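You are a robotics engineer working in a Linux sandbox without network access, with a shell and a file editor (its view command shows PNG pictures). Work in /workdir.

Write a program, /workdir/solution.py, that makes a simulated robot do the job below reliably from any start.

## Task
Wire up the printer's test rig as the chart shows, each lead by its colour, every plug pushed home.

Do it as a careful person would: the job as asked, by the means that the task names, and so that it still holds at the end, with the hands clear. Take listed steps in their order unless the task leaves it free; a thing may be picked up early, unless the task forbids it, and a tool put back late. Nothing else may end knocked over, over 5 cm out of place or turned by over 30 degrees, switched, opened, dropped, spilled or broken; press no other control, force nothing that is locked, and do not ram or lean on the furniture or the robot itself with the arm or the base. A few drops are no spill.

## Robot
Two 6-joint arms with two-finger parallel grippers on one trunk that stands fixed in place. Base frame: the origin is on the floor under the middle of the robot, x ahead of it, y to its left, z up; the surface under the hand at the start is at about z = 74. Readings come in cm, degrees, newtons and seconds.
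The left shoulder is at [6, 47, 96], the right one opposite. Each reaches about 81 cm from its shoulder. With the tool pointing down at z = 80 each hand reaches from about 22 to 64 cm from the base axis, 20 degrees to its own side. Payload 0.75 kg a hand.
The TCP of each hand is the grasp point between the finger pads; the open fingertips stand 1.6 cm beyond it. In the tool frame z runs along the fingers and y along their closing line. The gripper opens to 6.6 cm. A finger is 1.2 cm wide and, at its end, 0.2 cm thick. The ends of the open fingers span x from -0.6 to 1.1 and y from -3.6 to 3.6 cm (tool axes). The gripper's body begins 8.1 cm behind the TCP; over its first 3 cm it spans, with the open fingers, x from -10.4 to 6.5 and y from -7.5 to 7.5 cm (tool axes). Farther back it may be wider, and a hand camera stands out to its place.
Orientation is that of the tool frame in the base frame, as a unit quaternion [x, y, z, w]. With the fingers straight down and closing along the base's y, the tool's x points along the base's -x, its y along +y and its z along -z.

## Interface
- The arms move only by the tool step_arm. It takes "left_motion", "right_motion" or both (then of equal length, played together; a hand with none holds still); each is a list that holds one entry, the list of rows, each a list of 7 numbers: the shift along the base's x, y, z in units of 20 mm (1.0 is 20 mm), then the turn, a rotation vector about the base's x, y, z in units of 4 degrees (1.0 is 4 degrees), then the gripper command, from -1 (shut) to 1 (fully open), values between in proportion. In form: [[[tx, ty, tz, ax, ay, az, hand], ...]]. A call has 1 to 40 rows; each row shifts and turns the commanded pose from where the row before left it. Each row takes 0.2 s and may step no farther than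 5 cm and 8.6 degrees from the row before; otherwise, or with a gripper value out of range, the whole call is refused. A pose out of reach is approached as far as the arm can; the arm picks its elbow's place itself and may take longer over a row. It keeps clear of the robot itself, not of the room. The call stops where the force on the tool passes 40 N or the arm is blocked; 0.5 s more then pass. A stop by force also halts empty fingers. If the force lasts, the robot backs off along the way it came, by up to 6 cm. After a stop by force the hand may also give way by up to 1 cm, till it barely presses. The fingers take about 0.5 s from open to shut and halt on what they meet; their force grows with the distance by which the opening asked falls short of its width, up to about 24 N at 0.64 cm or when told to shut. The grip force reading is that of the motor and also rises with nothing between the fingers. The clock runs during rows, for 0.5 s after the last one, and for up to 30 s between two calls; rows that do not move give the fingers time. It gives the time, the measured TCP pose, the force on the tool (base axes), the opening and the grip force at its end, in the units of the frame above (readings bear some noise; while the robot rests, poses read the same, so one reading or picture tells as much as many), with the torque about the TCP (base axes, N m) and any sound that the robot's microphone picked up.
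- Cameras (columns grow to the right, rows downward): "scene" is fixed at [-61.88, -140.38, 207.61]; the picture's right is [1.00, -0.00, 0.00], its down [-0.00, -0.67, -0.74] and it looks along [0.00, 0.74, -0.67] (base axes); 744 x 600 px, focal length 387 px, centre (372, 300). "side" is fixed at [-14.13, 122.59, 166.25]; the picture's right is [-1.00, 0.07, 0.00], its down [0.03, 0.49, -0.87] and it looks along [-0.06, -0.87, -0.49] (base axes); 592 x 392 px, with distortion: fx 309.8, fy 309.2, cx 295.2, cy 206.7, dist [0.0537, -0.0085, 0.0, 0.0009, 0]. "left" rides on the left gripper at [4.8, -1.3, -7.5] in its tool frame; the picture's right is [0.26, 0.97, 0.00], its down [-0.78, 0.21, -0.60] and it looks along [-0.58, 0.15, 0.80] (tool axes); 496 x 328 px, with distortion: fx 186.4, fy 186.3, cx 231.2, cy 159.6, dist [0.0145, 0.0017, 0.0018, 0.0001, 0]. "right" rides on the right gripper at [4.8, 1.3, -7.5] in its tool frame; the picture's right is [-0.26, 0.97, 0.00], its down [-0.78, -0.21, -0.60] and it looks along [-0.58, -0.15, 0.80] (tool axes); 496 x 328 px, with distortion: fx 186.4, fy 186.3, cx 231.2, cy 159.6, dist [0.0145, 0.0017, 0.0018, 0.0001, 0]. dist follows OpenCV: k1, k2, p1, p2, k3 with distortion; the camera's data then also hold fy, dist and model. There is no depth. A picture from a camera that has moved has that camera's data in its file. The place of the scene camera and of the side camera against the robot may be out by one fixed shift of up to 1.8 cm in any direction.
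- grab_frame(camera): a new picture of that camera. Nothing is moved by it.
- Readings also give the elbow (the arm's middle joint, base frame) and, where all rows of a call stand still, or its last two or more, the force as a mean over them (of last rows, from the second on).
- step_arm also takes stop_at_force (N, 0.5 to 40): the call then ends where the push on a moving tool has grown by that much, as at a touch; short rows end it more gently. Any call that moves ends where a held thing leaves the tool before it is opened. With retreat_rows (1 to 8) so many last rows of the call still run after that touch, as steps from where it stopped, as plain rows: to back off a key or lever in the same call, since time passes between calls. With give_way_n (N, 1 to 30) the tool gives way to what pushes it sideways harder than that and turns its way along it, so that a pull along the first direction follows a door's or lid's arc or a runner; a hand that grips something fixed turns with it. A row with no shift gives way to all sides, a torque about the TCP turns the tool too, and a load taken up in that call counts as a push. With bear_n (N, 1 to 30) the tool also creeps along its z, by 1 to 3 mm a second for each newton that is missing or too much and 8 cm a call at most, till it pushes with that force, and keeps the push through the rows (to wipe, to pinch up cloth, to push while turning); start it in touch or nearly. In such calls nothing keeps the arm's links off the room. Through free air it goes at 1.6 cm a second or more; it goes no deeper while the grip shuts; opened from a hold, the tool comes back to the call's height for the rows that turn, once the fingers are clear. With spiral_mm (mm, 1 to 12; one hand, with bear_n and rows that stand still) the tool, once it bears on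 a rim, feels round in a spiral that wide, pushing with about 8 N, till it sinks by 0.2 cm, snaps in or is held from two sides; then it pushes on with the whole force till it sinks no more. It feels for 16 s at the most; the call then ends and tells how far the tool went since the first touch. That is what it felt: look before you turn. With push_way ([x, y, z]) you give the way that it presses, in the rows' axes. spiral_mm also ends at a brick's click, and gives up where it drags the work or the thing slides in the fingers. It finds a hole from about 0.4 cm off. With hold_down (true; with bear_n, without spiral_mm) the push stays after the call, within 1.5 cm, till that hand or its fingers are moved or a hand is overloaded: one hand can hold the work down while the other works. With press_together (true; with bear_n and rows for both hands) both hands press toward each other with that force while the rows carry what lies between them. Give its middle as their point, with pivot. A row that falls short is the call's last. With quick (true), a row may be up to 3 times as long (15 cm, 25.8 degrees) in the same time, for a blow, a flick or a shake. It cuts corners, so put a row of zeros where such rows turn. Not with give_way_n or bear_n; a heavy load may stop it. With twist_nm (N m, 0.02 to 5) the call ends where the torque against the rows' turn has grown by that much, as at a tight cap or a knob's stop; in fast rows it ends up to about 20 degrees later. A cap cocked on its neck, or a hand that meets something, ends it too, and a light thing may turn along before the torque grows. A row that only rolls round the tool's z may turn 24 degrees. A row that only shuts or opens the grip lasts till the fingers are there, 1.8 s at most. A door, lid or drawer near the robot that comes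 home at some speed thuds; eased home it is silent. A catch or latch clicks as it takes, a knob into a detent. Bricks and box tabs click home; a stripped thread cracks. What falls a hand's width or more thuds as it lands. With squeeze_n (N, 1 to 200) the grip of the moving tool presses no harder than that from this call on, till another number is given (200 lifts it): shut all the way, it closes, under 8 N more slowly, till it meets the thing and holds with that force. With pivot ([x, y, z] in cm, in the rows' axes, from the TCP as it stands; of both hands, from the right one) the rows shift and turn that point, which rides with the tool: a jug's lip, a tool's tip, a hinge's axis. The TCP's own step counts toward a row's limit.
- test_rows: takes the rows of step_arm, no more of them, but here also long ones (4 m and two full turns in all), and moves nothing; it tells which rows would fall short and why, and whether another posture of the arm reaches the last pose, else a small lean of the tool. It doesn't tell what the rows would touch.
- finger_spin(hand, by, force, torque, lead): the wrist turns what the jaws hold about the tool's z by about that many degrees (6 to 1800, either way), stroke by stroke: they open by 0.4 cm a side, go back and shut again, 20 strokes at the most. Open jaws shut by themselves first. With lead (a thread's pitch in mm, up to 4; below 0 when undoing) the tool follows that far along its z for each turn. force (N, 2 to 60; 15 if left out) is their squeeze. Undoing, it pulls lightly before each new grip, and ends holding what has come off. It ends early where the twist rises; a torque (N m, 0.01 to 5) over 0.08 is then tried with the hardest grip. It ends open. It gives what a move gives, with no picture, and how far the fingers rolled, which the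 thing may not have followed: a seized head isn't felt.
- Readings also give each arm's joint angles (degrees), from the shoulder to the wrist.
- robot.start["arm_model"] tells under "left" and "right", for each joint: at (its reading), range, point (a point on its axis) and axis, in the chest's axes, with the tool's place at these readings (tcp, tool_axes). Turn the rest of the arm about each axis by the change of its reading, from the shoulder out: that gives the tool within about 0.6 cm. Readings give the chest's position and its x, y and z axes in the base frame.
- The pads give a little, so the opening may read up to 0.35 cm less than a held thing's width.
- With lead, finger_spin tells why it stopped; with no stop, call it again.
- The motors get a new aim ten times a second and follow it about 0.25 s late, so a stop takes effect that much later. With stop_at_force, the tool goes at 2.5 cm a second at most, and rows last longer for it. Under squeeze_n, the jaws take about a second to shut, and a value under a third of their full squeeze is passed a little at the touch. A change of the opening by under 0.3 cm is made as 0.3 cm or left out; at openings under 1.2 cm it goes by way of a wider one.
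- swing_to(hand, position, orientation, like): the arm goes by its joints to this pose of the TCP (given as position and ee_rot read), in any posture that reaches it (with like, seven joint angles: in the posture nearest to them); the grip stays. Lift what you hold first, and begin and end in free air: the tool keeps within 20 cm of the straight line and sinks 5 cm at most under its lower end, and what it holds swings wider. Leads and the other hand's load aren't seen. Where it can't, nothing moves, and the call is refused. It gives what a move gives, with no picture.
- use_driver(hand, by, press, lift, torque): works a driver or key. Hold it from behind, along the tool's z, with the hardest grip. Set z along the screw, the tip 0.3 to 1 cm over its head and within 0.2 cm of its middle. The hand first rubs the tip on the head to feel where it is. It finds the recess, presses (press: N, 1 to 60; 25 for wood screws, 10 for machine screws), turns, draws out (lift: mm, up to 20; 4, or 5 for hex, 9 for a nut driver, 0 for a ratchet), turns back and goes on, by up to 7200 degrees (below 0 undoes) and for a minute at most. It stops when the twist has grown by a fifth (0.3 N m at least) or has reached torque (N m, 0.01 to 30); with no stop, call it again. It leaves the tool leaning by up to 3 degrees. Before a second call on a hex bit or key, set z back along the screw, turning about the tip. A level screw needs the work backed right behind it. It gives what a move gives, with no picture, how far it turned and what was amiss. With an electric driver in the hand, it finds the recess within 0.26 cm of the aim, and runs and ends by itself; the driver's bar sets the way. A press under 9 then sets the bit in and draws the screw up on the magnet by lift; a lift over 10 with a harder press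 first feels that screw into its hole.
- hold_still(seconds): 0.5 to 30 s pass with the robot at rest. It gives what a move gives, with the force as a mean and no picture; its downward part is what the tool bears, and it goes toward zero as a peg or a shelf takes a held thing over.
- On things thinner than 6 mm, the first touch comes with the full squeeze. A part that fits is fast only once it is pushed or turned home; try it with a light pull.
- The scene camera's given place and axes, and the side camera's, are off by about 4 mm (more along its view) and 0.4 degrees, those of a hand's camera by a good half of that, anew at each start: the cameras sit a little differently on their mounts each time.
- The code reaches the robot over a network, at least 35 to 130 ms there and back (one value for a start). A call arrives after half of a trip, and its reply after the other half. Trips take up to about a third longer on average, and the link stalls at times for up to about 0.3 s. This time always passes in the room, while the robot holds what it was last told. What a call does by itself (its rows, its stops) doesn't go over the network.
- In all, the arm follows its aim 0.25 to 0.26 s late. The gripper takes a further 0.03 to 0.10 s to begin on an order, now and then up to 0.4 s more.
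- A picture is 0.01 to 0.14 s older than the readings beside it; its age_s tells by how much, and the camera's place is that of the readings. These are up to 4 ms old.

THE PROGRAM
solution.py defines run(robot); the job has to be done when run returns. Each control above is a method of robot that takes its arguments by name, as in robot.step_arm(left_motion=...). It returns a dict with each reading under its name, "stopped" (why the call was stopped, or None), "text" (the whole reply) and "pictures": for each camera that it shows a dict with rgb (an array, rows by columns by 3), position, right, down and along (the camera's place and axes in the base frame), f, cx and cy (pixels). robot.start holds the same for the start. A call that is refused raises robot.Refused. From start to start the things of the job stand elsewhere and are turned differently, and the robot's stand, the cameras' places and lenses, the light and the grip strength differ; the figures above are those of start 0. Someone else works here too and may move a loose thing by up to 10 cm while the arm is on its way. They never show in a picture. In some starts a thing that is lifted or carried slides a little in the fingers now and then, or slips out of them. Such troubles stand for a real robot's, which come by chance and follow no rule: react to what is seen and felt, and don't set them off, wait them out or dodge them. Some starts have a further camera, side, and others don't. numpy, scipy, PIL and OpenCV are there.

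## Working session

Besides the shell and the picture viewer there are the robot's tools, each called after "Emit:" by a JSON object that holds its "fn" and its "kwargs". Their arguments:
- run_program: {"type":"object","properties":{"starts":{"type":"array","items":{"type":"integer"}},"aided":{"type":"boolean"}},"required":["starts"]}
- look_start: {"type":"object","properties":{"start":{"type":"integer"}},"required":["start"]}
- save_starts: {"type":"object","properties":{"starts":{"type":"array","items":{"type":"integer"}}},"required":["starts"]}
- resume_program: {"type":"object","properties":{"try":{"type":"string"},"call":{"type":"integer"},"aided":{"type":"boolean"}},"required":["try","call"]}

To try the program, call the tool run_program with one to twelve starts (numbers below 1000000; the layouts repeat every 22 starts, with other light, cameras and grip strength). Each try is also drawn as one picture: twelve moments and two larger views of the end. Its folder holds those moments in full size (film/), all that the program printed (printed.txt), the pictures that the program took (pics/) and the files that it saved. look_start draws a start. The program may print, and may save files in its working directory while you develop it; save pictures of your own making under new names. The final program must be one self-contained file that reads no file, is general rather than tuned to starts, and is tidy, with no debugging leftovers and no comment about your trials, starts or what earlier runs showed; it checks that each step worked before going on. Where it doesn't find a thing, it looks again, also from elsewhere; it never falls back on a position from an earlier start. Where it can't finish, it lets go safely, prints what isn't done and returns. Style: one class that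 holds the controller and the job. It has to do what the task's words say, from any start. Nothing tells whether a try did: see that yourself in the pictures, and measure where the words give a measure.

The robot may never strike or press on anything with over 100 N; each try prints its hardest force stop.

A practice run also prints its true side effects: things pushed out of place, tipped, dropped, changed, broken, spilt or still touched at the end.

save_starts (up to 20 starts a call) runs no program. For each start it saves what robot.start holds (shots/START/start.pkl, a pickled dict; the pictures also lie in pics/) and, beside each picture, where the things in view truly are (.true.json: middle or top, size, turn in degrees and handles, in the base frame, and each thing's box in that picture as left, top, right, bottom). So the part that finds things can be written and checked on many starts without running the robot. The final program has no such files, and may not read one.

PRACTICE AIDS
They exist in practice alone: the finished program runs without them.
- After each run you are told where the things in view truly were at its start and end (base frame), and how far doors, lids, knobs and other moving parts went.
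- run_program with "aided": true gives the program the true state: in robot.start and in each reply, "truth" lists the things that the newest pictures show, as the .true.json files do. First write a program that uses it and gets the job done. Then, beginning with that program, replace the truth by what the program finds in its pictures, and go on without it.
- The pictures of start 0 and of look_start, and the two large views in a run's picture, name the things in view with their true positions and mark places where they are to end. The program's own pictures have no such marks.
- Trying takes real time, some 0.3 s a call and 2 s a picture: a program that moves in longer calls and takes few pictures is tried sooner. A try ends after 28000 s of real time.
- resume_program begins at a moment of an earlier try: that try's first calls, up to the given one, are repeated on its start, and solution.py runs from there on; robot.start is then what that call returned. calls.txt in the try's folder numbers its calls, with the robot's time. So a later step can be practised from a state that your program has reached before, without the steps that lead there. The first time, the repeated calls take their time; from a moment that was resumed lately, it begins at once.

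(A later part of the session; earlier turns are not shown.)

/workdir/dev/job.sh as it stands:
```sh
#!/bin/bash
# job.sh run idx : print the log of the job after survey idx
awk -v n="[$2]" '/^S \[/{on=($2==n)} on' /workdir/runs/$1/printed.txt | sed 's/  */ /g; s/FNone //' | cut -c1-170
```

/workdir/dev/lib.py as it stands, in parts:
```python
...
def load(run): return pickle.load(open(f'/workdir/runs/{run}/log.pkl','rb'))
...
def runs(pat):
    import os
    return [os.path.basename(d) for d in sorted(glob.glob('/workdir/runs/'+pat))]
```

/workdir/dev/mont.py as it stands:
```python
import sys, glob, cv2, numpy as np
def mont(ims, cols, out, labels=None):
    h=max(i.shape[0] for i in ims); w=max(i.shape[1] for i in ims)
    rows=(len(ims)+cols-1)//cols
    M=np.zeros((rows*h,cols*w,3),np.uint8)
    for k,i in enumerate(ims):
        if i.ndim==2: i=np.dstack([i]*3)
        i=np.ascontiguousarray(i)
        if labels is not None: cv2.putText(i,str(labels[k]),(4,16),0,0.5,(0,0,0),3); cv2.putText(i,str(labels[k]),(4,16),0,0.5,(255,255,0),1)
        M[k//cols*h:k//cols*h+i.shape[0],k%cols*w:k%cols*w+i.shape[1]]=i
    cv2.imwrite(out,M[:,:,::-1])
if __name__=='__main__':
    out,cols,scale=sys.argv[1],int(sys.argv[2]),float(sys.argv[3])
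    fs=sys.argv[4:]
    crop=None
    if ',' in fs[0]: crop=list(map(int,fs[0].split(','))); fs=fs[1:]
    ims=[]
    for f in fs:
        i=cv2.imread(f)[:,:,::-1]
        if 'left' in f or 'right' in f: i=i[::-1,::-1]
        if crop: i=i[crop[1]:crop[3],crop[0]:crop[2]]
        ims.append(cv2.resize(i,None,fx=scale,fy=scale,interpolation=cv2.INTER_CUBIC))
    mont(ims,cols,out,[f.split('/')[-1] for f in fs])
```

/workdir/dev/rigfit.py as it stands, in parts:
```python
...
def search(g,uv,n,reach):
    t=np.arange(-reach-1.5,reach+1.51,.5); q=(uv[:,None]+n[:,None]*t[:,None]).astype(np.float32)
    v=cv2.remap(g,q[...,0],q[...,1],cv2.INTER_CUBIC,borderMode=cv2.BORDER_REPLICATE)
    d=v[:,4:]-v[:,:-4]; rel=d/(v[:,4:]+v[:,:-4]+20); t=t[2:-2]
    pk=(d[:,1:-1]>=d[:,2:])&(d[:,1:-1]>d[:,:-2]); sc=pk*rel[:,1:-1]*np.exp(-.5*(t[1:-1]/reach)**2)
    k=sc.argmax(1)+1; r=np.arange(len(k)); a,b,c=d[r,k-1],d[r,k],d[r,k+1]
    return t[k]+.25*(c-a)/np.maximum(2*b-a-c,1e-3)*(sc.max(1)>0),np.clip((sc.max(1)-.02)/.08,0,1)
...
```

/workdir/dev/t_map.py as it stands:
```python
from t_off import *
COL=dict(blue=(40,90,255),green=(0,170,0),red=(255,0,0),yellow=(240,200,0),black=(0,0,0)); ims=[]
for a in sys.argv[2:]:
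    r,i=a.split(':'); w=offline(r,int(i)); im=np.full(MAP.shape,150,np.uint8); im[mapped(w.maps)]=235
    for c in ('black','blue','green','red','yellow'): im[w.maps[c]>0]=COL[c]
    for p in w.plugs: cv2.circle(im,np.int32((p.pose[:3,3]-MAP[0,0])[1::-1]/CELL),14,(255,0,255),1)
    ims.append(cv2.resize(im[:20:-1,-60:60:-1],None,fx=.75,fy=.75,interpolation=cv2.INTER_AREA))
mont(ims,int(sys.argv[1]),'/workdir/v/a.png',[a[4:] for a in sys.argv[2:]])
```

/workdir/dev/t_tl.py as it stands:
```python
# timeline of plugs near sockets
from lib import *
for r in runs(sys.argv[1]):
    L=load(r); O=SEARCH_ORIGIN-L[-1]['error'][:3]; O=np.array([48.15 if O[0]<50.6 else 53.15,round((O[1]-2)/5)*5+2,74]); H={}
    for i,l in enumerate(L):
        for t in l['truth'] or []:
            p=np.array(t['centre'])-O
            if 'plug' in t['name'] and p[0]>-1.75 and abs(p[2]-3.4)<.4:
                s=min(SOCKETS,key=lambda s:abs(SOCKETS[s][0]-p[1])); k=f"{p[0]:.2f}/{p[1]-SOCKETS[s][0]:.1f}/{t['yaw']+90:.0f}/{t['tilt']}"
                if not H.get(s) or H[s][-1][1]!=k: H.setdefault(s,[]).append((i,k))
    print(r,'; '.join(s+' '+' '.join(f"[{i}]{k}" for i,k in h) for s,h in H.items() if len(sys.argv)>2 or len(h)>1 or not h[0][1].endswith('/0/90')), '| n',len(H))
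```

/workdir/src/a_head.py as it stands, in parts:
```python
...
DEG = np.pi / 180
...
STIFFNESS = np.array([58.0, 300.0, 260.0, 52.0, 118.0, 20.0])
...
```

View /workdir/v/a.png

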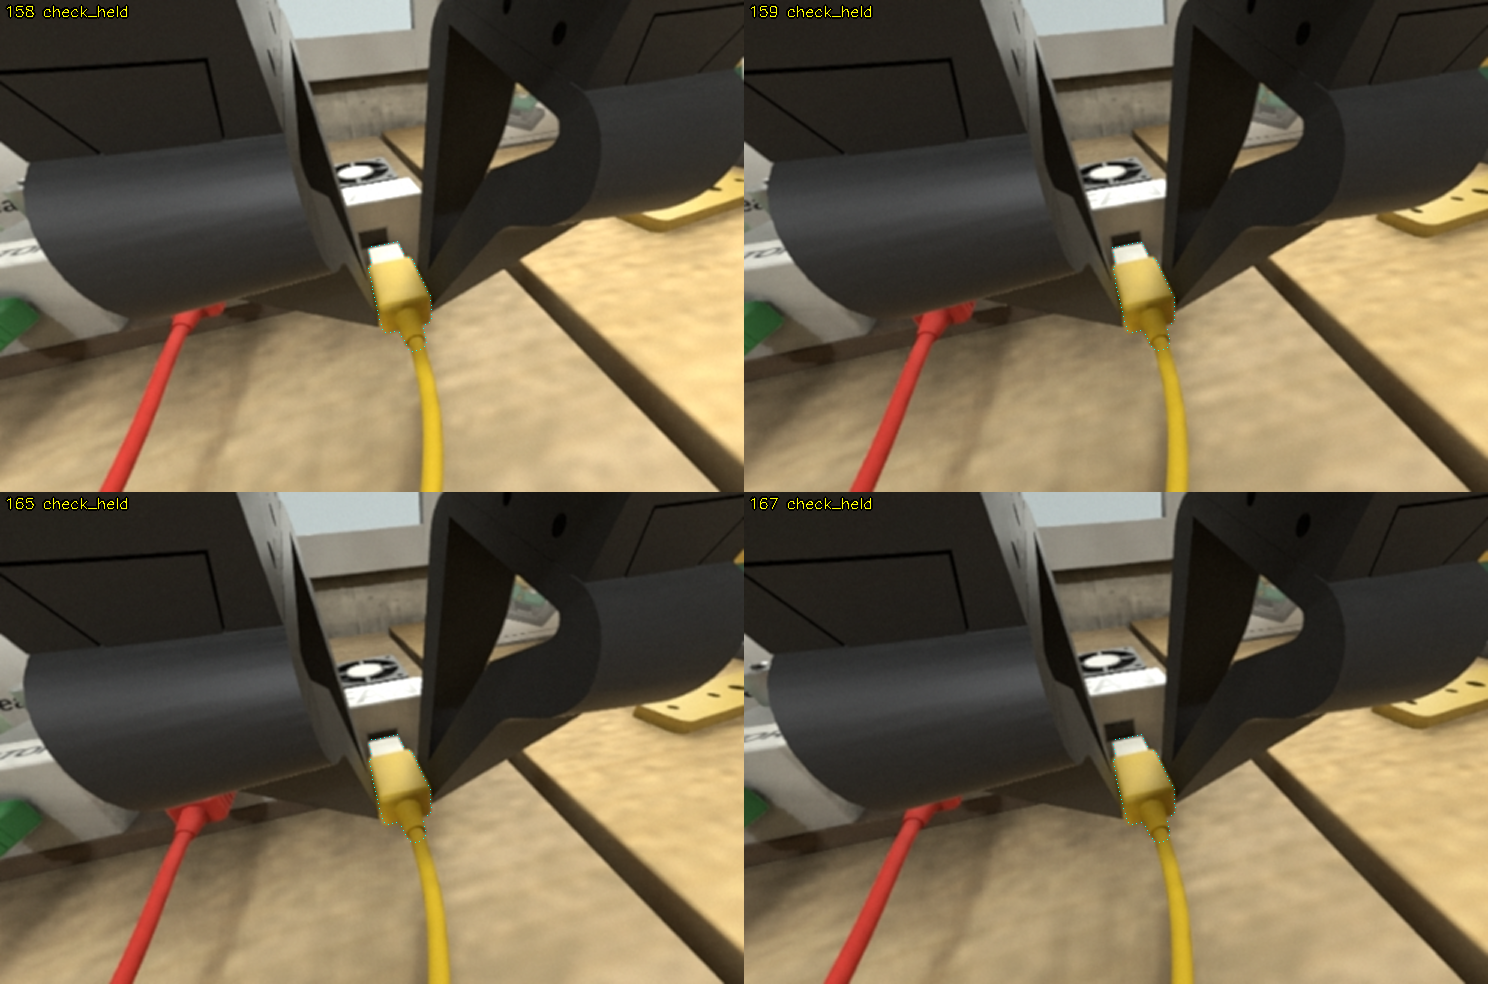

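```bash
cd /workdir/dev && cat > t_push.py <<'E'
import re,glob,sys,numpy as np
rows=[]
for d in sorted(glob.glob('/workdir/runs/'+sys.argv[1])):
    cur=[];job=''
    for l in open(d+'/printed.txt'):
        if l.startswith('J '): job=l.split()[1]
        if l.startswith('S ['): idx=l.split()[1]
        m=re.match(r'P ([lr]\d+)',l)
        if m: g=m[1]
        m=re.search(r'push_home F(\d+) err \[(.*?)\] \[(.*?)\] f \[(.*?)\].*tip \[(.*?)\]',l)
        if m: cur.append(np.r_[int(m[1]),np.fromstring(m[2],sep=' '),np.fromstring(m[3],sep=' '),np.fromstring(m[4],sep=','),np.fromstring(m[5],sep=' ')])
        m=re.match(r'P (IN|miss)(\d+)(.*)',l)
        if m: rows.append((d.split('/')[-1],idx,job,g,m[1],int(m[2]),m[3],np.array(cur))); cur=[]
if __name__=='__main__':
  for kind,cols in (('tall',('red','yel')),('flat',('gre','blu')),('round',('bla',))):
    R=[r for r in rows if r[2][:3] in cols and len(r[7])>=3 and r[7][0,10]<.5]
    print(kind)
    R.sort(key=lambda r:r[7][2,3])
    print(' '.join(f"{r[7][2,3]:+.2f}/{r[7][2,2]:+.2f}:{'' if r[4]=='IN' else 'X'}{r[5]}{'s' if r[6] else ''}" for r in R))
E
python3 t_push.py '015_*'
```

```text
tall
-0.77/+0.20:X9 -0.32/+0.27:17 -0.31/-0.03:X21 -0.28/+0.23:13 -0.25/-0.05:17 -0.25/-0.13:21 -0.25/-0.31:X29 -0.24/+0.15:21 -0.24/-0.13:21 -0.24/+0.10:17 -0.24/-0.28:X25 -0.23/-0.12:X21 -0.22/-0.05:17 -0.21/-0.12:13 -0.20/-0.14:17 -0.20/+0.00:17 -0.20/-0.20:13 -0.20/+0.05:X21 -0.19/-0.17:X25 -0.18/-0.17:X29 -0.18/-0.13:17 -0.18/-0.06:17 -0.18/-0.08:X25 -0.17/+0.04:17 -0.17/+0.18:21 -0.16/-0.11:17 -0.16/-0.12:13 -0.13/-0.08:21 -0.13/-0.03:13 -0.13/+0.07:17 -0.12/-0.10:13 -0.11/-0.03:13 -0.11/-0.06:13 -0.10/+0.15:X9 -0.10/-0.06:13 -0.10/-0.05:13 -0.10/+0.01:21 -0.10/+0.21:13 -0.10/-0.01:9 -0.09/-0.08:13 -0.09/-0.02:13 -0.09/-0.15:13 -0.09/-0.01:21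 -0.08/+0.03:17 -0.08/-0.11:21 -0.08/-0.09:17 -0.07/+0.05:13 -0.07/-0.04:13 -0.07/+0.05:17 -0.05/-0.09:13 -0.05/-0.01:17 -0.05/-0.05:13 -0.05/-0.01:13 -0.05/-0.06:17 -0.04/+0.31:X29 -0.04/+0.09:17 -0.03/-0.09:13 -0.01/-0.05:17 +0.05/+0.07:13 +0.08/-0.06:17 +0.21/-0.26:17
flat
-0.43/+0.38:X9 -0.37/-0.05:17 -0.32/+0.34:X9 -0.25/+0.11:17 -0.24/-0.06:17 -0.23/+0.35:X9 -0.23/+0.00:X21 -0.22/+0.13:X9 -0.22/-0.04:X21 -0.21/-0.07:17 -0.21/-0.02:25 -0.20/+0.10:13 -0.20/+0.17:17 -0.18/+0.15:X29 -0.18/-0.12:21s -0.18/-0.05:25s -0.17/+0.13:17 -0.17/+0.08:13 -0.16/+0.02:13 -0.15/+0.02:13 -0.15/+0.20:X25 -0.15/+0.07:17 -0.15/-0.06:17 -0.15/-0.04:17 -0.15/+0.05:21 -0.14/+0.10:17 -0.14/+0.06:17 -0.13/-0.10:13 -0.13/+0.09:17 -0.13/-0.05:21 -0.13/-0.05:17 -0.12/-0.01:17 -0.12/+0.13:17 -0.12/+0.03:13 -0.12/-0.08:21s -0.12/+0.02:17 -0.12/+0.04:13 -0.11/-0.00:13 -0.11/+0.05:13 -0.11/-0.00:13 -0.10/-0.07:17 -0.09/+0.09:17 -0.09/+0.01:13 -0.09/+0.10:9 -0.08/-0.03:13 -0.07/+0.02:21 -0.06/-0.18:13 -0.06/-0.08:13 -0.06/+0.06:13 -0.06/-0.01:13 -0.05/-0.04:13 -0.04/+0.03:13 -0.04/+0.16:17 -0.03/-0.13:17 -0.02/-0.01:13 -0.02/+0.04:13 -0.01/+0.09:13 -0.00/-0.08:13 +0.00/-0.04:13 +0.02/-0.06:X21 +0.03/-0.02:13 +0.04/+0.19:13 +0.28/+0.61:X9
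round
-0.30/-0.20:X21 -0.25/+0.17:17 -0.19/+0.05:25s -0.17/+0.05:21 -0.16/+0.09:13 -0.15/+0.06:X25 -0.11/-0.03:13 -0.10/+0.01:13 -0.10/-0.05:X21 -0.10/+0.08:13 -0.09/-0.02:17 -0.09/-0.01:13 -0.09/-0.03:17 -0.09/+0.07:17 -0.08/+0.06:13 -0.08/-0.01:17 -0.08/-0.02:17 -0.05/+0.03:21 -0.03/-0.00:13 -0.02/-0.09:17 -0.02/-0.08:17 -0.02/+0.05:29s -0.01/-0.06:13 -0.01/-0.08:13 +0.01/-0.10:17 +0.05/-0.01:13 +0.19/+0.02:13
```

```bash
cd /workdir/dev && cat > t_push2.py <<'E'
from t_push import *
np.set_printoptions(precision=2,suppress=True,linewidth=200)
for kind,cols in (('tall',('red','yel')),('flat',('gre','blu')),('round',('bla',))):
    R=[r for r in rows if r[2][:3] in cols and len(r[7])>=3 and r[7][0,10]<.5 and r[4]=='IN']
    print(kind,len(R),'mean F',np.mean([r[5] for r in R]))
    for k in (0,1,2,3,-1):
        A=np.array([r[7][k] for r in R if len(r[7])>k]); F0=np.array([r[7][0,7:10] for r in R if len(r[7])>k])
        print('  ',k,'tip',A[:,10:].mean(0),A[:,10:].std(0),'rot',A[:,4:7].mean(0),'df',(A[:,7:10]-F0).mean(0),(A[:,7:10]-F0).std(0))
E
python3 t_push2.py '015_*'; python3 t_push2.py '01[34]_*'; python3 t_push.py '01[34]_*'
```

```text
tall 50 mean F 15.8
   0 tip [ 0.24  0.01 -0.06] [0.1  0.06 0.05] rot [-0.09  0.14  0.02] df [0. 0. 0.] [0. 0. 0.]
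   1 tip [ 0.53 -0.01 -0.06] [0.2  0.06 0.05] rot [-0.1   0.17  0.09] df [-2.04  1.59 -1.22] [4.18 5.03 2.24]
   2 tip [ 0.78 -0.02 -0.06] [0.16 0.05 0.05] rot [-0.09  0.19  0.08] df [-7.04  1.43 -1.37] [6.04 5.96 3.71]
   3 tip [ 1.06 -0.03 -0.06] [0.23 0.07 0.06] rot [-0.08  0.17  0.09] df [-10.63   2.44  -1.79] [4.47 4.74 2.59]
   -1 tip [ 1.34 -0.05 -0.04] [0.09 0.08 0.06] rot [-0.02  0.09  0.  ] df [-8.03  4.86 -3.68] [11.5   6.76  4.29]
flat 53 mean F 15.641509433962264
   0 tip [ 0.13 -0.01 -0.05] [0.07 0.06 0.04] rot [0.03 0.27 0.  ] df [0. 0. 0.] [0. 0. 0.]
   1 tip [ 0.29  0.01 -0.05] [0.06 0.04 0.04] rot [ 0.03  0.24 -0.01] df [ 0.65 -0.44 -1.74] [ 8.22 10.6   2.56]
   2 tip [ 0.46  0.01 -0.05] [0.09 0.05 0.04] rot [ 0.05  0.25 -0.01] df [-7.04  1.02 -1.33] [6.24 7.92 2.34]
   3 tip [ 0.74  0.01 -0.06] [0.21 0.08 0.04] rot [ 0.07  0.15 -0.02] df [-9.94 -0.95 -2.88] [6.01 8.24 2.18]
   -1 tip [ 0.93  0.03 -0.03] [0.06 0.09 0.04] rot [0.01 0.12 0.  ] df [-6.68 -0.25 -6.08] [10.01  8.4   5.13]
round 24 mean F 16.333333333333332
   0 tip [ 0.22  0.   -0.03] [0.05 0.04 0.04] rot [0.07 0.22 0.04] df [0. 0. 0.] [0. 0. 0.]
   1 tip [ 0.4   0.   -0.03] [0.09 0.03 0.04] rot [ 0.11  0.2  -0.1 ] df [-3.64 -1.29  0.02] [2.26 1.91 1.25]
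   2 tip [ 0.56 -0.   -0.04] [0.09 0.04 0.04] rot [ 0.1   0.26 -0.08] df [-7.9  -1.82  0.36] [2.98 2.57 1.84]
   3 tip [ 0.81  0.01 -0.04] [0.21 0.05 0.05] rot [ 0.1   0.15 -0.1 ] df [-10.8   -2.7   -1.08] [2.89 1.74 2.09]
   -1 tip [ 1.02  0.01 -0.03] [0.07 0.06 0.04] rot [-0.02  0.07 -0.15] df [-7.67 -7.03 -7.21] [8.3  6.01 6.  ]
tall 19 mean F 18.157894736842106
   0 tip [ 0.32 -0.   -0.03] [0.09 0.06 0.04] rot [-0.01  0.16  0.07] df [0. 0. 0.] [0. 0. 0.]
   1 tip [ 0.86  0.03 -0.05] [0.08 0.04 0.04] rot [0.01 0.33 0.17] df [-9.58 -0.22  2.64] [5.15 5.61 1.73]
   2 tip [ 1.21  0.01 -0.04] [0.19 0.05 0.03] rot [ 0.12 -0.02  0.15] df [-5.37  1.59 -0.98] [ 6.24 10.13  2.34]
   3 tip [ 1.24  0.01 -0.04] [0.18 0.05 0.03] rot [ 0.14 -0.08  0.12] df [-5.2   5.19 -2.97] [ 7.02 10.38  2.62]
   -1 tip [ 1.31  0.   -0.03] [0.08 0.05 0.05] rot [ 0.18 -0.22  0.13] df [-3.76  5.11 -3.38] [ 8.28 10.24  2.68]
flat 16 mean F 17.0
   0 tip [ 0.27  0.03 -0.04] [0.04 0.03 0.03] rot [ 0.03  0.29 -0.04] df [0. 0. 0.] [0. 0. 0.]
   1 tip [ 0.5   0.04 -0.05] [0.04 0.04 0.03] rot [ 0.16  0.41 -0.06] df [-7.79 -0.54  1.23] [2.24 2.11 1.12]
   2 tip [ 0.86  0.04 -0.04] [0.14 0.05 0.04] rot [ 0.1   0.13 -0.03] df [-4.65 -0.84 -1.26] [6.73 9.07 1.73]
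   3 tip [ 0.96  0.05 -0.04] [0.04 0.06 0.04] rot [-0.06 -0.01  0.06] df [-3.08 -0.71 -4.01] [ 7.2  12.93  3.03]
   -1 tip [ 0.97  0.05 -0.04] [0.04 0.06 0.04] rot [-0.06  0.03  0.05] df [-1.85 -2.14 -5.17] [ 6.37 13.49  3.32]
round 8 mean F 16.5
   0 tip [ 0.3  -0.01 -0.01] [0.05 0.03 0.02] rot [ 0.12  0.33 -0.01] df [0. 0. 0.] [0. 0. 0.]
   1 tip [ 0.66 -0.03 -0.01] [0.12 0.03 0.03] rot [ 0.2   0.34 -0.06] df [-6.48 -0.92  0.99] [2.09 1.25 1.63]
   2 tip [ 0.84 -0.03 -0.02] [0.17 0.04 0.04] rot [ 0.12  0.21 -0.12] df [-7.74 -1.39 -0.86] [2.88 1.13 1.72]
   3 tip [ 1.04 -0.03 -0.02] [0.03 0.04 0.02] rot [-0.  -0.1 -0.2] df [-3.8  -4.28 -4.3 ] [7.89 2.15 3.46]
   -1 tip [ 1.02 -0.02 -0.01] [0.06 0.04 0.04] rot [-0.01 -0.08 -0.17] df [-3.56 -5.7  -5.  ] [7.38 5.1  3.52]
tall
-0.18/+0.06:X30 -0.11/+0.07:16s -0.08/+0.08:16s -0.07/-0.03:16s -0.06/+0.02:16s -0.06/-0.04:16s -0.05/-0.04:16s -0.05/-0.04:16s -0.05/-0.05:16s -0.05/+0.06:16s -0.04/-0.04:25s -0.04/-0.01:30s -0.04/+0.04:16s -0.04/+0.04:16s -0.03/-0.05:30s -0.03/-0.05:16s -0.03/-0.03:16s -0.01/+0.11:16s -0.00/-0.03:16s +0.07/-0.02:20s
flat
-0.11/+0.05:16s -0.08/+0.07:20s -0.08/+0.10:20s -0.07/-0.00:16s -0.07/+0.05:16s -0.06/+0.06:16s -0.05/+0.08:16s -0.05/-0.06:16s -0.05/+0.06:16s -0.04/+0.08:20s -0.03/+0.08:16s -0.01/+0.07:20s +0.00/-0.07:16s -0.00/+0.06:16s +0.04/-0.04:16s +0.05/+0.08:16s
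round
-0.07/-0.02:20s -0.03/-0.00:16s -0.03/-0.11:16s -0.02/+0.04:12s -0.01/-0.04:20s -0.00/-0.00:16s +0.02/-0.02:20s +0.09/-0.03:12s
```

```bash
cd /workdir && for a in "015_start6 111" "015_start6 89" "015_start4 71" "015_start18 143"; do echo "== $a"; dev/job.sh $a | grep -E "push_home|^P|!!" | sed 's/ push_home//' | cut -c1-120 | tail -12; done; cd dev; python3 t_tl.py '015_start[0-9]'; python3 t_tl.py '015_start1[0-489]'
```

```text
== 015_start6 111
 F1.0 err [0.03 0.06 0.03] [0.2 0.1 0. ] f [-11.9, 6.6, 3.9] g 1.48 tip [ 0.52 0.08 -0.03]
P miss21
 F1 err [-0.18 -0.07 -0.04] [ 0.1 0.3 -0.1] f [-9.1, 4.7, 2.3] g 1.48 tip [ 0.16 -0.08 -0.05]
 F5 err [-0.14 -0.04 -0.11] [ 0.2 0.3 -0.3] f [-13.5, 4.4, 3.2] g 1.48 tip [ 0.31 0. -0.08]
 F9 err [-0.17 -0.05 -0.18] [-0.1 0.4 -0. ] f [-16.6, 2.7, 2.7] g 1.48 tip [ 0.44 -0. -0.1 ]
 F13 err [-0.25 -0.08 -0.24] [ 0.1 0.5 -0.1] f [-19.4, 1.1, -1.4] g 1.48 tip [ 0.47 -0.03 -0.1 ]
 F17 err [-0.26 -0.1 -0.32] [ 0.1 0.5 -0.2] f [-18.8, -4.0, -8.7] g 1.48 tip [ 0.5 -0.04 -0.11]
 F21 err [-0.25 -0.13 -0.35] [ 0.2 0.6 -0.4] f [-25.6, -1.2, -10.7] g 1.48 tip [ 0.54 -0.05 -0.08]
 F25 err [-0.03 -0.14 -0.28] [-0.2 0.1 -0.6] f [-20.8, -7.6, -10.3] g 1.48 tip [ 0.81 -0.04 0.02]
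 !! ['heard: snap']
 F1.0 err [0.19 0.13 0.07] [-0.2 -0. -0. ] f [-4.9, 3.0, 1.5] g 1.48 tip [1. 0.08 0.09]
P IN25(silent)
== 015_start6 89
P l25
 F1 err [-0.06 0.04 -0.05] [0.1 0.4 0. ] f [-9.3, 8.2, 2.9] g 1.48 tip [ 0.28 0.04 -0.07]
 F5 err [-0.11 0.04 -0.1 ] [0.3 0.3 0. ] f [-14.5, 7.5, 1.5] g 1.48 tip [ 0.46 0.02 -0.07]
 F9 err [-0.09 0.05 -0.19] [ 0. 0.3 -0. ] f [-17.7, 3.5, 1.3] g 1.48 tip [ 0.67 0.01 -0.1 ]
 F13 err [-0.24 0.05 -0.26] [ 0.3 0.4 -0.3] f [-21.0, 2.6, 0.7] g 1.48 tip [ 0.72 -0.01 -0.11]
 F17 err [-0.25 -0.01 -0.34] [0.2 0.6 0.1] f [-21.8, -1.1, -3.9] g 1.48 tip [ 0.73 -0.04 -0.12]
 !! ['stopped in row 5 (left hand): the arm was blocked; the commanded pose is now the measured one']
 F21 err [-0.08 0.07 -0.33] [-0. 0.2 0.2] f [-0.4, 2.2, 1.4] g 1.48 tip [ 0.91 0.06 -0.04]
 !! ['stopped in row 21 (left hand): the arm was blocked; the commanded pose is now the measured one']
 F25 err [-0.06 0.13 -0.33] [ 0.4 0.3 -0.6] f [-4.3, 4.6, 1.5] g 1.48 tip [ 0.93 0.05 -0.04]
 F1.0 err [ 0. -0.03 0.01] [0.1 0.3 0.2] f [-9.7, 7.7, 1.3] g 1.48 tip [ 0.93 0.04 -0.05]
P IN25(silent)
== 015_start4 71
P l25
 F1 err [0.03 0.08 0.07] [-0.2 0.2 0.1] f [-10.4, 9.8, 1.2] g 1.48 tip [0.37 0.08 0.06]
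 F5 err [-0.26 -0.01 -0.03] [0.1 0.5 0. ] f [-16.7, 9.4, 4.9] g 1.48 tip [ 0.4 -0.06 -0.1 ]
 F9 err [-0.29 -0.08 -0.12] [0.1 0.6 0.1] f [-12.5, -1.3, 3.7] g 1.48 tip [ 0.4 -0.08 -0.12]
 F13 err [-0.12 0.04 -0.28] [ 0.2 0.4 -0.1] f [-12.3, -7.0, -5.2] g 1.48 tip [ 0.57 0.08 -0.19]
 !! ['stopped in row 7 (left hand): the arm was blocked; the commanded pose is now the measured one']
 F17 err [-0.21 0.13 -0.4 ] [ 0.2 0.4 -0.1] f [-6.5, 7.5, 1.7] g 1.48 tip [ 0.65 0.12 -0.18]
 !! ['stopped in row 21 (left hand): the arm was blocked; the commanded pose is now the measured one']
 F21 err [-0.08 0.23 -0.47] [0.2 0.2 0.1] f [-4.2, 4.7, 2.1] g 1.48 tip [ 0.82 0.15 -0.18]
 F1.0 err [ 0. -0.01 -0.01] [ 0. -0. -0.1] f [-2.5, -0.9, 3.7] g 1.48 tip [ 0.82 0.13 -0.19]
P IN21(silent)
P UNSEATED {'E'}
== 015_start18 143
P l25 h0.34
 F1 err [-0.17 -0.06 0.01] [0.2 0.2 0.5] f [-7.1, 6.1, 1.7] g 1.48 tip [ 0.73 -0.03 -0. ]
 F5 err [-0.12 -0.05 0. ] [0.1 0.2 0. ] f [-6.3, -1.4, -1.3] g 1.48 tip [ 0.78 -0.02 -0. ]
 F9 err [-0.05 -0.05 0. ] [ 0. 0.1 -0. ] f [-2.5, -10.5, -2.4] g 1.48 tip [ 0.85 -0.02 0. ]
 F13 err [-0.03 -0.04 -0.02] [-0.2 -0.2 -0.1] f [-1.6, -15.3, -2.4] g 1.48 tip [ 0.87 -0. -0. ]
 F17 err [-0.02 -0.03 -0.02] [-0.1 -0.1 0.1] f [-25.0, 3.8, -0.9] g 1.48 tip [ 0.88 0.02 -0.01]
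 !! ['stopped in row 5 (left hand): the arm was blocked; the commanded pose is now the measured one']
 F21 err [-0.04 -0.03 0. ] [-0.1 -0. -0.1] f [0.6, 0.0, 0.6] g 1.48 tip [ 0.86 -0.01 0.02]
 F1.0 err [-0. 0. -0.] [-0.2 0. 0.2] f [1.1, -3.1, -1.5] g 1.48 tip [ 0.86 -0. 0.01]
P IN21(silent)
015_start0 POWER [22]-0.95/0.1/-1/87 [40]-0.95/0.1/-1/88 [66]-0.95/0.1/-2/89; 24 V SUPPLY [40]-0.85/0.0/0/91 [58]-0.95/0.1/-3/89 [66]-0.95/0.0/0/88 [234]-0.95/0.0/0/89; X [50]-0.95/0.0/0/88 [58]-0.95/0.0/0/89 [66]-0.95/0.1/0/89 [74]-0.95/0.1/-1/89 [82]-0.95/0.1/-1/90 [140]-0.95/0.0/0/93 [234]-0.95/0.1/-1/91; X MOTOR [92]-0.95/0.0/0/90 [140]-0.95/0.1/0/90 [148]-0.95/0.0/0/90; E MOTOR [102]-0.85/0.0/0/90 [266]-0.85/0.0/0/91; E [150]-0.95/0.1/-1/90 [158]-0.95/0.1/0/90 [159]-0.95/0.0/0/90 [178]-1.15/-0.2/12/90 [298]-0.95/0.0/181/89; HEAT [160]-0.75/0.0/0/91 [218]-0.75/0.0/-1/90 [266]-0.75/0.0/0/90; HEATER [170]-0.65/0.0/0/91 [178]-0.65/0.0/0/90 | n 10
015_start1 FAN PORT [62]-0.75/0.0/0/89 [72]-0.75/0.0/0/90; POWER [82]-0.95/0.0/-1/88 [116]-0.95/0.0/-1/89; 24 V SUPPLY [108]-0.85/0.0/1/90; X [118]-0.95/0.0/-1/89 [126]-0.95/0.0/-1/90 [128]-0.95/0.0/-2/90 | n 10
015_start4 FAN [14]-0.65/0.0/0/91 [32]-0.65/0.0/-1/90 [76]-0.75/0.0/-1/90; E MOTOR [42]-0.85/0.0/0/91 [50]-0.85/0.0/0/90; E [86]-0.95/-0.0/0/87 [136]-0.95/-0.0/1/88 [146]-0.95/-0.0/2/90 [147]-0.95/-0.0/3/90; X [96]-0.85/0.1/0/90 [106]-0.95/0.1/0/90; X MOTOR [108]-0.95/0.1/0/88 [128]-0.95/0.1/0/89; POWER [128]-0.85/0.0/0/89; HEAT [148]-0.75/0.1/-1/90 [156]-0.75/0.0/0/90 | n 10
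015_start6 E MOTOR [14]-0.85/0.0/0/91 [22]-0.85/0.0/0/90; E [26]-0.95/0.0/0/88 [36]-0.95/0.1/-4/90 [44]-0.95/0.1/-3/90 [54]-0.95/0.0/-2/90 [62]-0.95/0.0/-1/90 [72]-0.95/0.0/0/91; HEAT [36]-0.75/0.0/0/91; 24 V SUPPLY [84]-0.85/0.0/0/89 [92]-0.85/0.0/0/90; POWER [96]-1.15/0.0/-1/88 [134]-0.85/0.0/1/88; X MOTOR [118]-0.95/0.0/0/87 | n 10
015_start8 E MOTOR [14]-0.95/0.0/0/88 [22]-0.95/0.0/0/89 [52]-0.95/0.0/0/90 [74]-0.95/0.0/1/90 [82]-0.95/0.0/0/90; E [32]-0.85/0.0/0/90 [74]-0.95/0.0/0/90; HEAT [42]-0.75/0.0/0/90 [84]-0.75/0.0/-1/90 [100]-0.75/0.0/0/90; HEATER [52]-0.65/0.0/0/89 [68]-0.75/0.0/0/90; FAN [74]-0.65/0.0/0/90 [84]-0.75/0.0/0/90; FAN PORT [84]-1.35/0.0/2/92 [92]-1.35/0.0/0/92 [102]-0.75/0.0/0/89; X MOTOR [122]-0.95/0.0/0/88 [132]-0.95/0.0/0/89 [144]-0.95/0.0/-1/89; 24 V SUPPLY [132]-0.85/0.0/0/88 [141]-0.85/0.0/0/89 [146]-0.85/0.0/1/89; POWER [146]-0.85/0.0/0/89 | n 10
015_start9 E MOTOR [14]-0.85/0.0/0/91 [30]-0.85/0.0/0/90; E [32]-0.95/-0.0/-1/88 [40]-0.95/-0.0/0/88 [48]-0.95/-0.0/0/89 [116]-0.95/-0.0/1/89 [124]-0.95/-0.0/2/89 [126]-0.95/-0.0/2/90; HEAT [60]-0.75/0.0/-1/88 [116]-0.75/0.0/0/89 [136]-0.75/0.0/-1/90; POWER [70]-0.85/0.0/-1/89; X [98]-0.95/0.0/0/89 [108]-0.95/0.0/0/90 | n 10
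015_start10 HEAT [14]-0.65/0.0/0/90 [38]-0.75/0.0/1/93 [46]-0.75/0.0/1/92 [122]-0.75/-0.1/2/93 [130]-0.75/-0.1/2/92 [178]-0.75/0.0/2/91; POWER [82]-0.85/0.0/-1/90; 24 V SUPPLY [94]-0.85/0.0/0/89; X [104]-0.95/0.0/-1/88 [112]-0.95/0.0/-1/89; X MOTOR [114]-0.95/0.0/0/88; E MOTOR [132]-0.95/0.0/0/89 [150]-0.95/0.0/-1/89 [160]-0.95/0.0/-1/90; E [150]-0.95/-0.0/0/89 [160]-0.95/-0.0/0/90 | n 10
015_start11 HEATER [22]-0.65/0.0/0/89 [30]-0.75/0.0/0/89 [31]-0.75/0.0/0/90; HEAT [32]-0.65/0.0/0/90 [128]-0.75/-0.1/3/88 [136]-0.75/-0.1/3/89 [146]-0.75/0.0/2/89; POWER [44]-0.85/0.0/-1/89 [62]-0.85/0.0/-1/90; X [64]-0.95/0.0/0/89; FAN PORT [110]-0.65/0.0/0/90 [128]-0.75/0.0/0/91 [144]-0.75/0.0/0/90; E MOTOR [120]-0.95/0.0/180/89 [144]-0.95/0.0/179/90; E [146]-0.85/-0.0/180/91 | n 10
015_start14 HEATER [50]-0.75/0.0/1/88 [58]-0.75/0.0/0/89; HEAT [60]-0.65/0.0/0/89 [68]-0.65/0.0/0/90; FAN [78]-0.75/0.0/0/89; FAN PORT [88]-0.75/0.0/0/89; POWER [138]-0.95/0.0/0/87 | n 10
015_start18 HEAT [16]-0.75/0.0/0/91; FAN [36]-0.75/0.0/0/90 [62]-0.75/0.0/-1/90; E [64]-0.85/0.0/0/89 [72]-0.95/0.0/0/90; X [92]-0.85/0.0/0/90 [128]-1.05/-0.1/6/95 [136]-1.05/-0.1/4/94 [138]-1.05/-0.1/3/94 [153]-0.95/0.0/0/90; 24 V SUPPLY [112]-0.85/0.0/0/91 [153]-0.85/0.0/0/90; POWER [138]-0.85/0.0/0/89 | n 10
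015_start19 E [40]-0.95/0.0/1/88 [56]-0.95/0.0/1/89 [65]-0.95/0.0/0/89 [100]-0.95/0.0/1/90 [110]-0.95/-0.1/1/90 [118]-0.95/-0.1/2/90 [164]-0.95/-0.1/1/90; HEATER [76]-0.75/0.0/0/89 [100]-0.75/0.0/0/90; X MOTOR [140]-0.95/0.0/0/89 [174]-0.95/0.0/0/90; 24 V SUPPLY [166]-0.85/0.0/1/90; POWER [250]-0.85/0.0/0/88 | n 10
```

```bash
cd /workdir/dev && cat > t_blk.py <<'E'
from lib import *
A=[];B=[]
for r in runs('01[345]_*'):
    M=pickle.load(open(f'/workdir/runs/{r}/moves.pkl','rb'))
    for i,m in enumerate(M):
        f=m['force']
        if f is None or np.ndim(f): continue
        if f>12:
            d=(m['c']-m['q'])/DEG; w=m['J'].T@np.r_[f/100,0,0,0,0,0]/STIFFNESS/DEG
            if abs(d[0])<.01: B.append((r,f,w,(M[i-1]['c']-M[i-1]['q'])/DEG))
            else: A.append(np.r_[f,d,m['J'][:3]@(d*DEG)])
A=np.array(A); print(np.abs(A).max(0)); print(A[np.argsort(-np.abs(A[:,1]))[:12]]); print(A[np.argsort(-np.linalg.norm(A[:,7:],axis=1))[:5]])
for b in B: print(*b)
E
python3 t_blk.py
```

```text
[30.   13.47  3.68 11.8   6.97  8.95 14.95  9.51 10.17  4.56]
[[ 30.   -13.47   1.25  -9.22   2.58   8.91   6.06   9.33 -10.1    2.81]
 [ 25.   -12.57   1.45  -8.79   2.31   8.95   7.25   8.64  -9.59   2.42]
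 [ 20.   -12.45   1.01  -7.66  -4.68   8.63  12.15   9.51 -10.17   2.78]
 [ 16.   -12.07  -0.57  -4.12   4.47   6.61   6.7    9.38  -9.94   2.4 ]
 [ 16.   -12.01  -0.3   -4.53   3.43   6.8    7.49   9.27  -9.74   2.31]
 [ 20.   -11.74   1.65  -8.45   2.27   8.15   7.34   8.11  -8.72   2.12]
 [ 30.   -11.39   2.2  -10.93  -6.97   7.56  14.47   8.54  -8.77   3.  ]
 [ 16.   -11.19   1.17  -7.49  -4.19   8.88  12.12   8.54  -9.25   2.48]
 [ 25.   -10.82   2.38 -10.58  -6.6    7.99  14.43   7.93  -8.46   2.62]
 [ 16.   -10.77   1.76  -8.16   2.52   8.14   7.02   7.45  -8.05   1.85]
 [ 20.   -10.08   2.55 -10.14  -6.87   7.48  14.74   7.56  -7.89   2.31]
 [ 16.    -9.38   2.67  -9.81  -6.88   7.63  14.95   7.04  -7.48   2.03]]
[[ 20.   -12.45   1.01  -7.66  -4.68   8.63  12.15   9.51 -10.17   2.78]
 [ 30.   -13.47   1.25  -9.22   2.58   8.91   6.06   9.33 -10.1    2.81]
 [ 16.   -12.07  -0.57  -4.12   4.47   6.61   6.7    9.38  -9.94   2.4 ]
 [ 16.   -12.01  -0.3   -4.53   3.43   6.8    7.49   9.27  -9.74   2.31]
 [ 25.   -12.57   1.45  -8.79   2.31   8.95   7.25   8.64  -9.59   2.42]]
015_start0 17 [-7.85 -0.33 -0.57 -2.36 -0.42 -0.  ] [-6.4  -1.75 -1.71 -1.84  0.33  0.01]
015_start0 21 [-9.69 -0.41 -0.71 -2.87 -0.47 -0.  ] [-0.   -1.57 -0.31 -0.1  -0.09 -0.  ]
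015_start0 25 [-11.53  -0.48  -0.85  -3.42  -0.56  -0.  ] [-0.   -1.56 -0.31 -0.1  -0.09 -0.  ]
015_start0 17 [-7.86 -0.33 -0.58 -2.38 -0.44 -0.  ] [-6.31 -1.99 -1.12 -2.66 -0.14  0.44]
015_start0 21 [-9.68 -0.4  -0.72 -2.92 -0.53 -0.  ] [-0.   -1.57 -0.31 -0.1  -0.1  -0.  ]
015_start0 25 [-11.53  -0.48  -0.86  -3.42  -0.6   -0.  ] [-0.   -1.57 -0.31 -0.1  -0.1  -0.  ]
015_start0 29 [-13.37  -0.56  -1.    -3.94  -0.66  -0.  ] [-0.   -1.57 -0.31 -0.1  -0.1  -0.  ]
015_start0 17 [-7.8  -0.35 -0.59 -2.52 -0.69  0.  ] [-6.03 -1.39 -0.65 -2.27 -0.98  0.48]
015_start0 21 [-9.02 -0.47 -0.8  -3.15 -1.14 -0.  ] [-7.28 -1.75 -1.08 -3.15 -0.72  0.13]
015_start0 21 [-8.31 -0.48 -0.97 -2.84 -1.   -0.  ] [-6.85 -1.29 -1.73 -2.36 -0.29  0.11]
015_start0 17 [-7.85 -0.33 -0.56 -2.35 -0.43 -0.  ] [-6.37 -1.16 -1.42 -2.   -0.24  0.42]
015_start0 21 [-9.7  -0.4  -0.69 -2.91 -0.54 -0.  ] [-0.   -1.58 -0.31 -0.1  -0.09 -0.  ]
015_start1 17 [-7.79 -0.32 -0.6  -2.66 -0.63 -0.  ] [-6.14 -1.45 -0.74 -2.29 -0.58  0.24]
015_start1 17 [-8.39 -0.28 -0.47 -2.57 -0.37 -0.  ] [-6.44 -1.16 -0.91 -2.27 -0.32 -0.04]
015_start10 17 [-7.44 -0.38 -0.59 -2.63 -0.97 -0.  ] [-6.1  -3.4   0.58 -2.3  -1.58  0.04]
015_start10 21 [-9.18 -0.47 -0.74 -3.23 -1.19 -0.  ] [ 0.   -1.56 -0.3  -0.05 -0.1   0.  ]
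015_start11 17 [-7.48 -0.36 -0.63 -2.51 -0.75 -0.  ] [-6.06 -1.05 -1.93 -1.99 -0.11 -0.14]
015_start11 21 [-9.25 -0.45 -0.78 -3.1  -0.92 -0.  ] [ 0.   -1.55 -0.31 -0.07 -0.11  0.  ]
015_start14 21 [-9.03 -0.45 -0.84 -3.03 -0.97 -0.  ] [-6.75 -3.17 -1.13 -3.02 -1.59  0.44]
015_start15 21 [-8.4  -0.49 -0.96 -2.89 -1.13  0.  ] [-6.95 -3.01 -0.53 -2.28 -0.66 -0.02]
015_start15 21 [-7.81 -0.5  -1.08 -2.59 -1.11 -0.  ] [-6.3  -1.28 -2.   -2.39 -0.4   0.06]
015_start15 21 [-8.41 -0.49 -0.95 -2.92 -1.09  0.  ] [-7.21 -2.65 -0.58 -2.53 -1.24 -0.2 ]
015_start15 21 [-8.39 -0.5  -0.97 -2.86 -1.03  0.  ] [-6.97 -1.73 -1.17 -2.55 -0.89  0.52]
015_start15 21 [-9.07 -0.46 -0.82 -3.01 -0.87  0.  ] [-7.43 -1.81 -2.11 -2.17  0.31 -0.44]
015_start15 21 [-7.82 -0.5  -1.07 -2.63 -1.02 -0.  ] [-6.13 -1.81 -1.42 -2.53 -1.81 -0.01]
015_start15 25 [-7.48 -0.66 -1.56 -2.63 -1.51  0.  ] [-6.66 -3.   -2.24 -2.41 -1.28  0.25]
015_start15 25 [-7.46 -0.65 -1.55 -2.63 -1.39  0.  ] [-6.52 -2.9  -1.93 -2.96 -1.56  0.68]
015_start15 29 [-8.65 -0.76 -1.8  -3.06 -1.6   0.  ] [ 0.   -1.34 -0.27 -0.04 -0.11 -0.  ]
015_start18 21 [-9.16 -0.45 -0.78 -3.14 -1.02  0.  ] [-7.39 -1.68 -1.01 -2.98 -1.08  0.11]
015_start18 17 [-8.   -0.32 -0.54 -2.39 -0.47  0.  ] [-6.12 -1.15 -1.37 -1.93 -0.17 -0.28]
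015_start18 21 [-8.22 -0.49 -0.99 -2.79 -1.04 -0.  ] [-6.16 -1.23 -2.08 -2.83 -0.39  0.29]
015_start18 21 [-8.24 -0.47 -0.98 -2.79 -0.97 -0.  ] [-6.91 -1.53 -1.82 -2.19 -0.55 -0.49]
015_start19 17 [-7.95 -0.32 -0.55 -2.31 -0.38 -0.  ] [-6.44 -1.04 -1.64 -1.93  0.17  0.12]
015_start19 21 [-9.82 -0.39 -0.68 -2.85 -0.46 -0.  ] [ 0.   -1.58 -0.32 -0.1  -0.09  0.  ]
015_start19 17 [-7.37 -0.36 -0.64 -2.54 -0.82 -0.  ] [-5.75 -1.35 -1.15 -2.13 -0.7  -0.02]
015_start4 17 [-6.97 -0.39 -0.74 -2.4  -0.86 -0.  ] [-5.53 -2.79 -0.34 -2.48 -1.09  0.15]
015_start4 21 [-8.61 -0.49 -0.91 -2.97 -1.06 -0.  ] [-0.   -1.5  -0.3  -0.05 -0.11 -0.  ]
015_start4 17 [-7.54 -0.33 -0.63 -2.11 -0.23 -0.  ] [-5.91 -1.54 -0.59 -1.84 -0.75  0.01]
015_start6 17 [-7.93 -0.32 -0.54 -2.29 -0.35 -0.  ] [-6.07 -1.55 -0.63 -2.12 -0.18  0.27]
015_start6 17 [-7.36 -0.36 -0.66 -2.45 -0.72 -0.  ] [-5.82 -1.3  -1.49 -1.65  0.41 -0.12]
015_start6 21 [-9.07 -0.44 -0.82 -3.01 -0.87 -0.  ] [ 0.   -1.53 -0.3  -0.07 -0.11  0.  ]
015_start6 21 [-8.38 -0.47 -0.93 -2.95 -1.03 -0.  ] [-6.74 -1.23 -2.08 -2.63  0.04  0.05]
015_start6 21 [-7.56 -0.49 -1.08 -2.62 -0.96  0.  ] [-6.46 -2.2  -1.68 -2.83 -1.07  0.27]
015_start6 25 [-9.   -0.58 -1.29 -3.13 -1.15  0.  ] [ 0.   -1.43 -0.29 -0.06 -0.1   0.  ]
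015_start6 21 [-8.24 -0.49 -0.92 -3.06 -1.22  0.  ] [-6.78 -3.07 -0.51 -3.   -0.54  0.3 ]
015_start8 17 [-7.71 -0.34 -0.57 -2.4  -0.5  -0.  ] [-6.37 -1.3  -0.72 -2.08 -0.86  0.25]
015_start8 21 [-9.53 -0.42 -0.7  -2.96 -0.6  -0.  ] [ 0.   -1.57 -0.31 -0.1  -0.09  0.  ]
015_start8 17 [-7.18 -0.38 -0.67 -2.51 -0.87 -0.  ] [-5.95 -1.19 -1.52 -1.8  -0.48 -0.17]
015_start8 21 [-8.87 -0.47 -0.83 -3.11 -1.08 -0.  ] [ 0.   -1.53 -0.3  -0.06 -0.1   0.  ]
015_start8 21 [-8.18 -0.49 -0.97 -2.93 -1.16 -0.  ] [-7.07 -3.04 -0.56 -2.92 -1.47  0.39]
015_start8 17 [-6.66 -0.4  -0.74 -2.47 -1.11 -0.  ] [-5.54 -3.03 -0.16 -2.47 -0.81  0.31]
015_start8 21 [-8.22 -0.49 -0.93 -3.02 -1.36 -0.  ] [ 0.   -1.48 -0.28 -0.03 -0.06  0.  ]
015_start8 21 [-8.22 -0.49 -0.9  -3.05 -1.37 -0.  ] [-6.78 -1.08 -1.95 -3.09  0.07  0.11]
```

```bash
cd /workdir/dev && python3 t_map.py 3 015_start15:9 015_start15:103 015_start15:111 015_start15:119 015_start15:143 015_start15:171 015_start15:183 015_start15:191 015_start15:233 015_start19:145 015_start19:153 015_start19:179 015_start10:53 015_start10:61 015_start0:55
```

```text
(no output)
```

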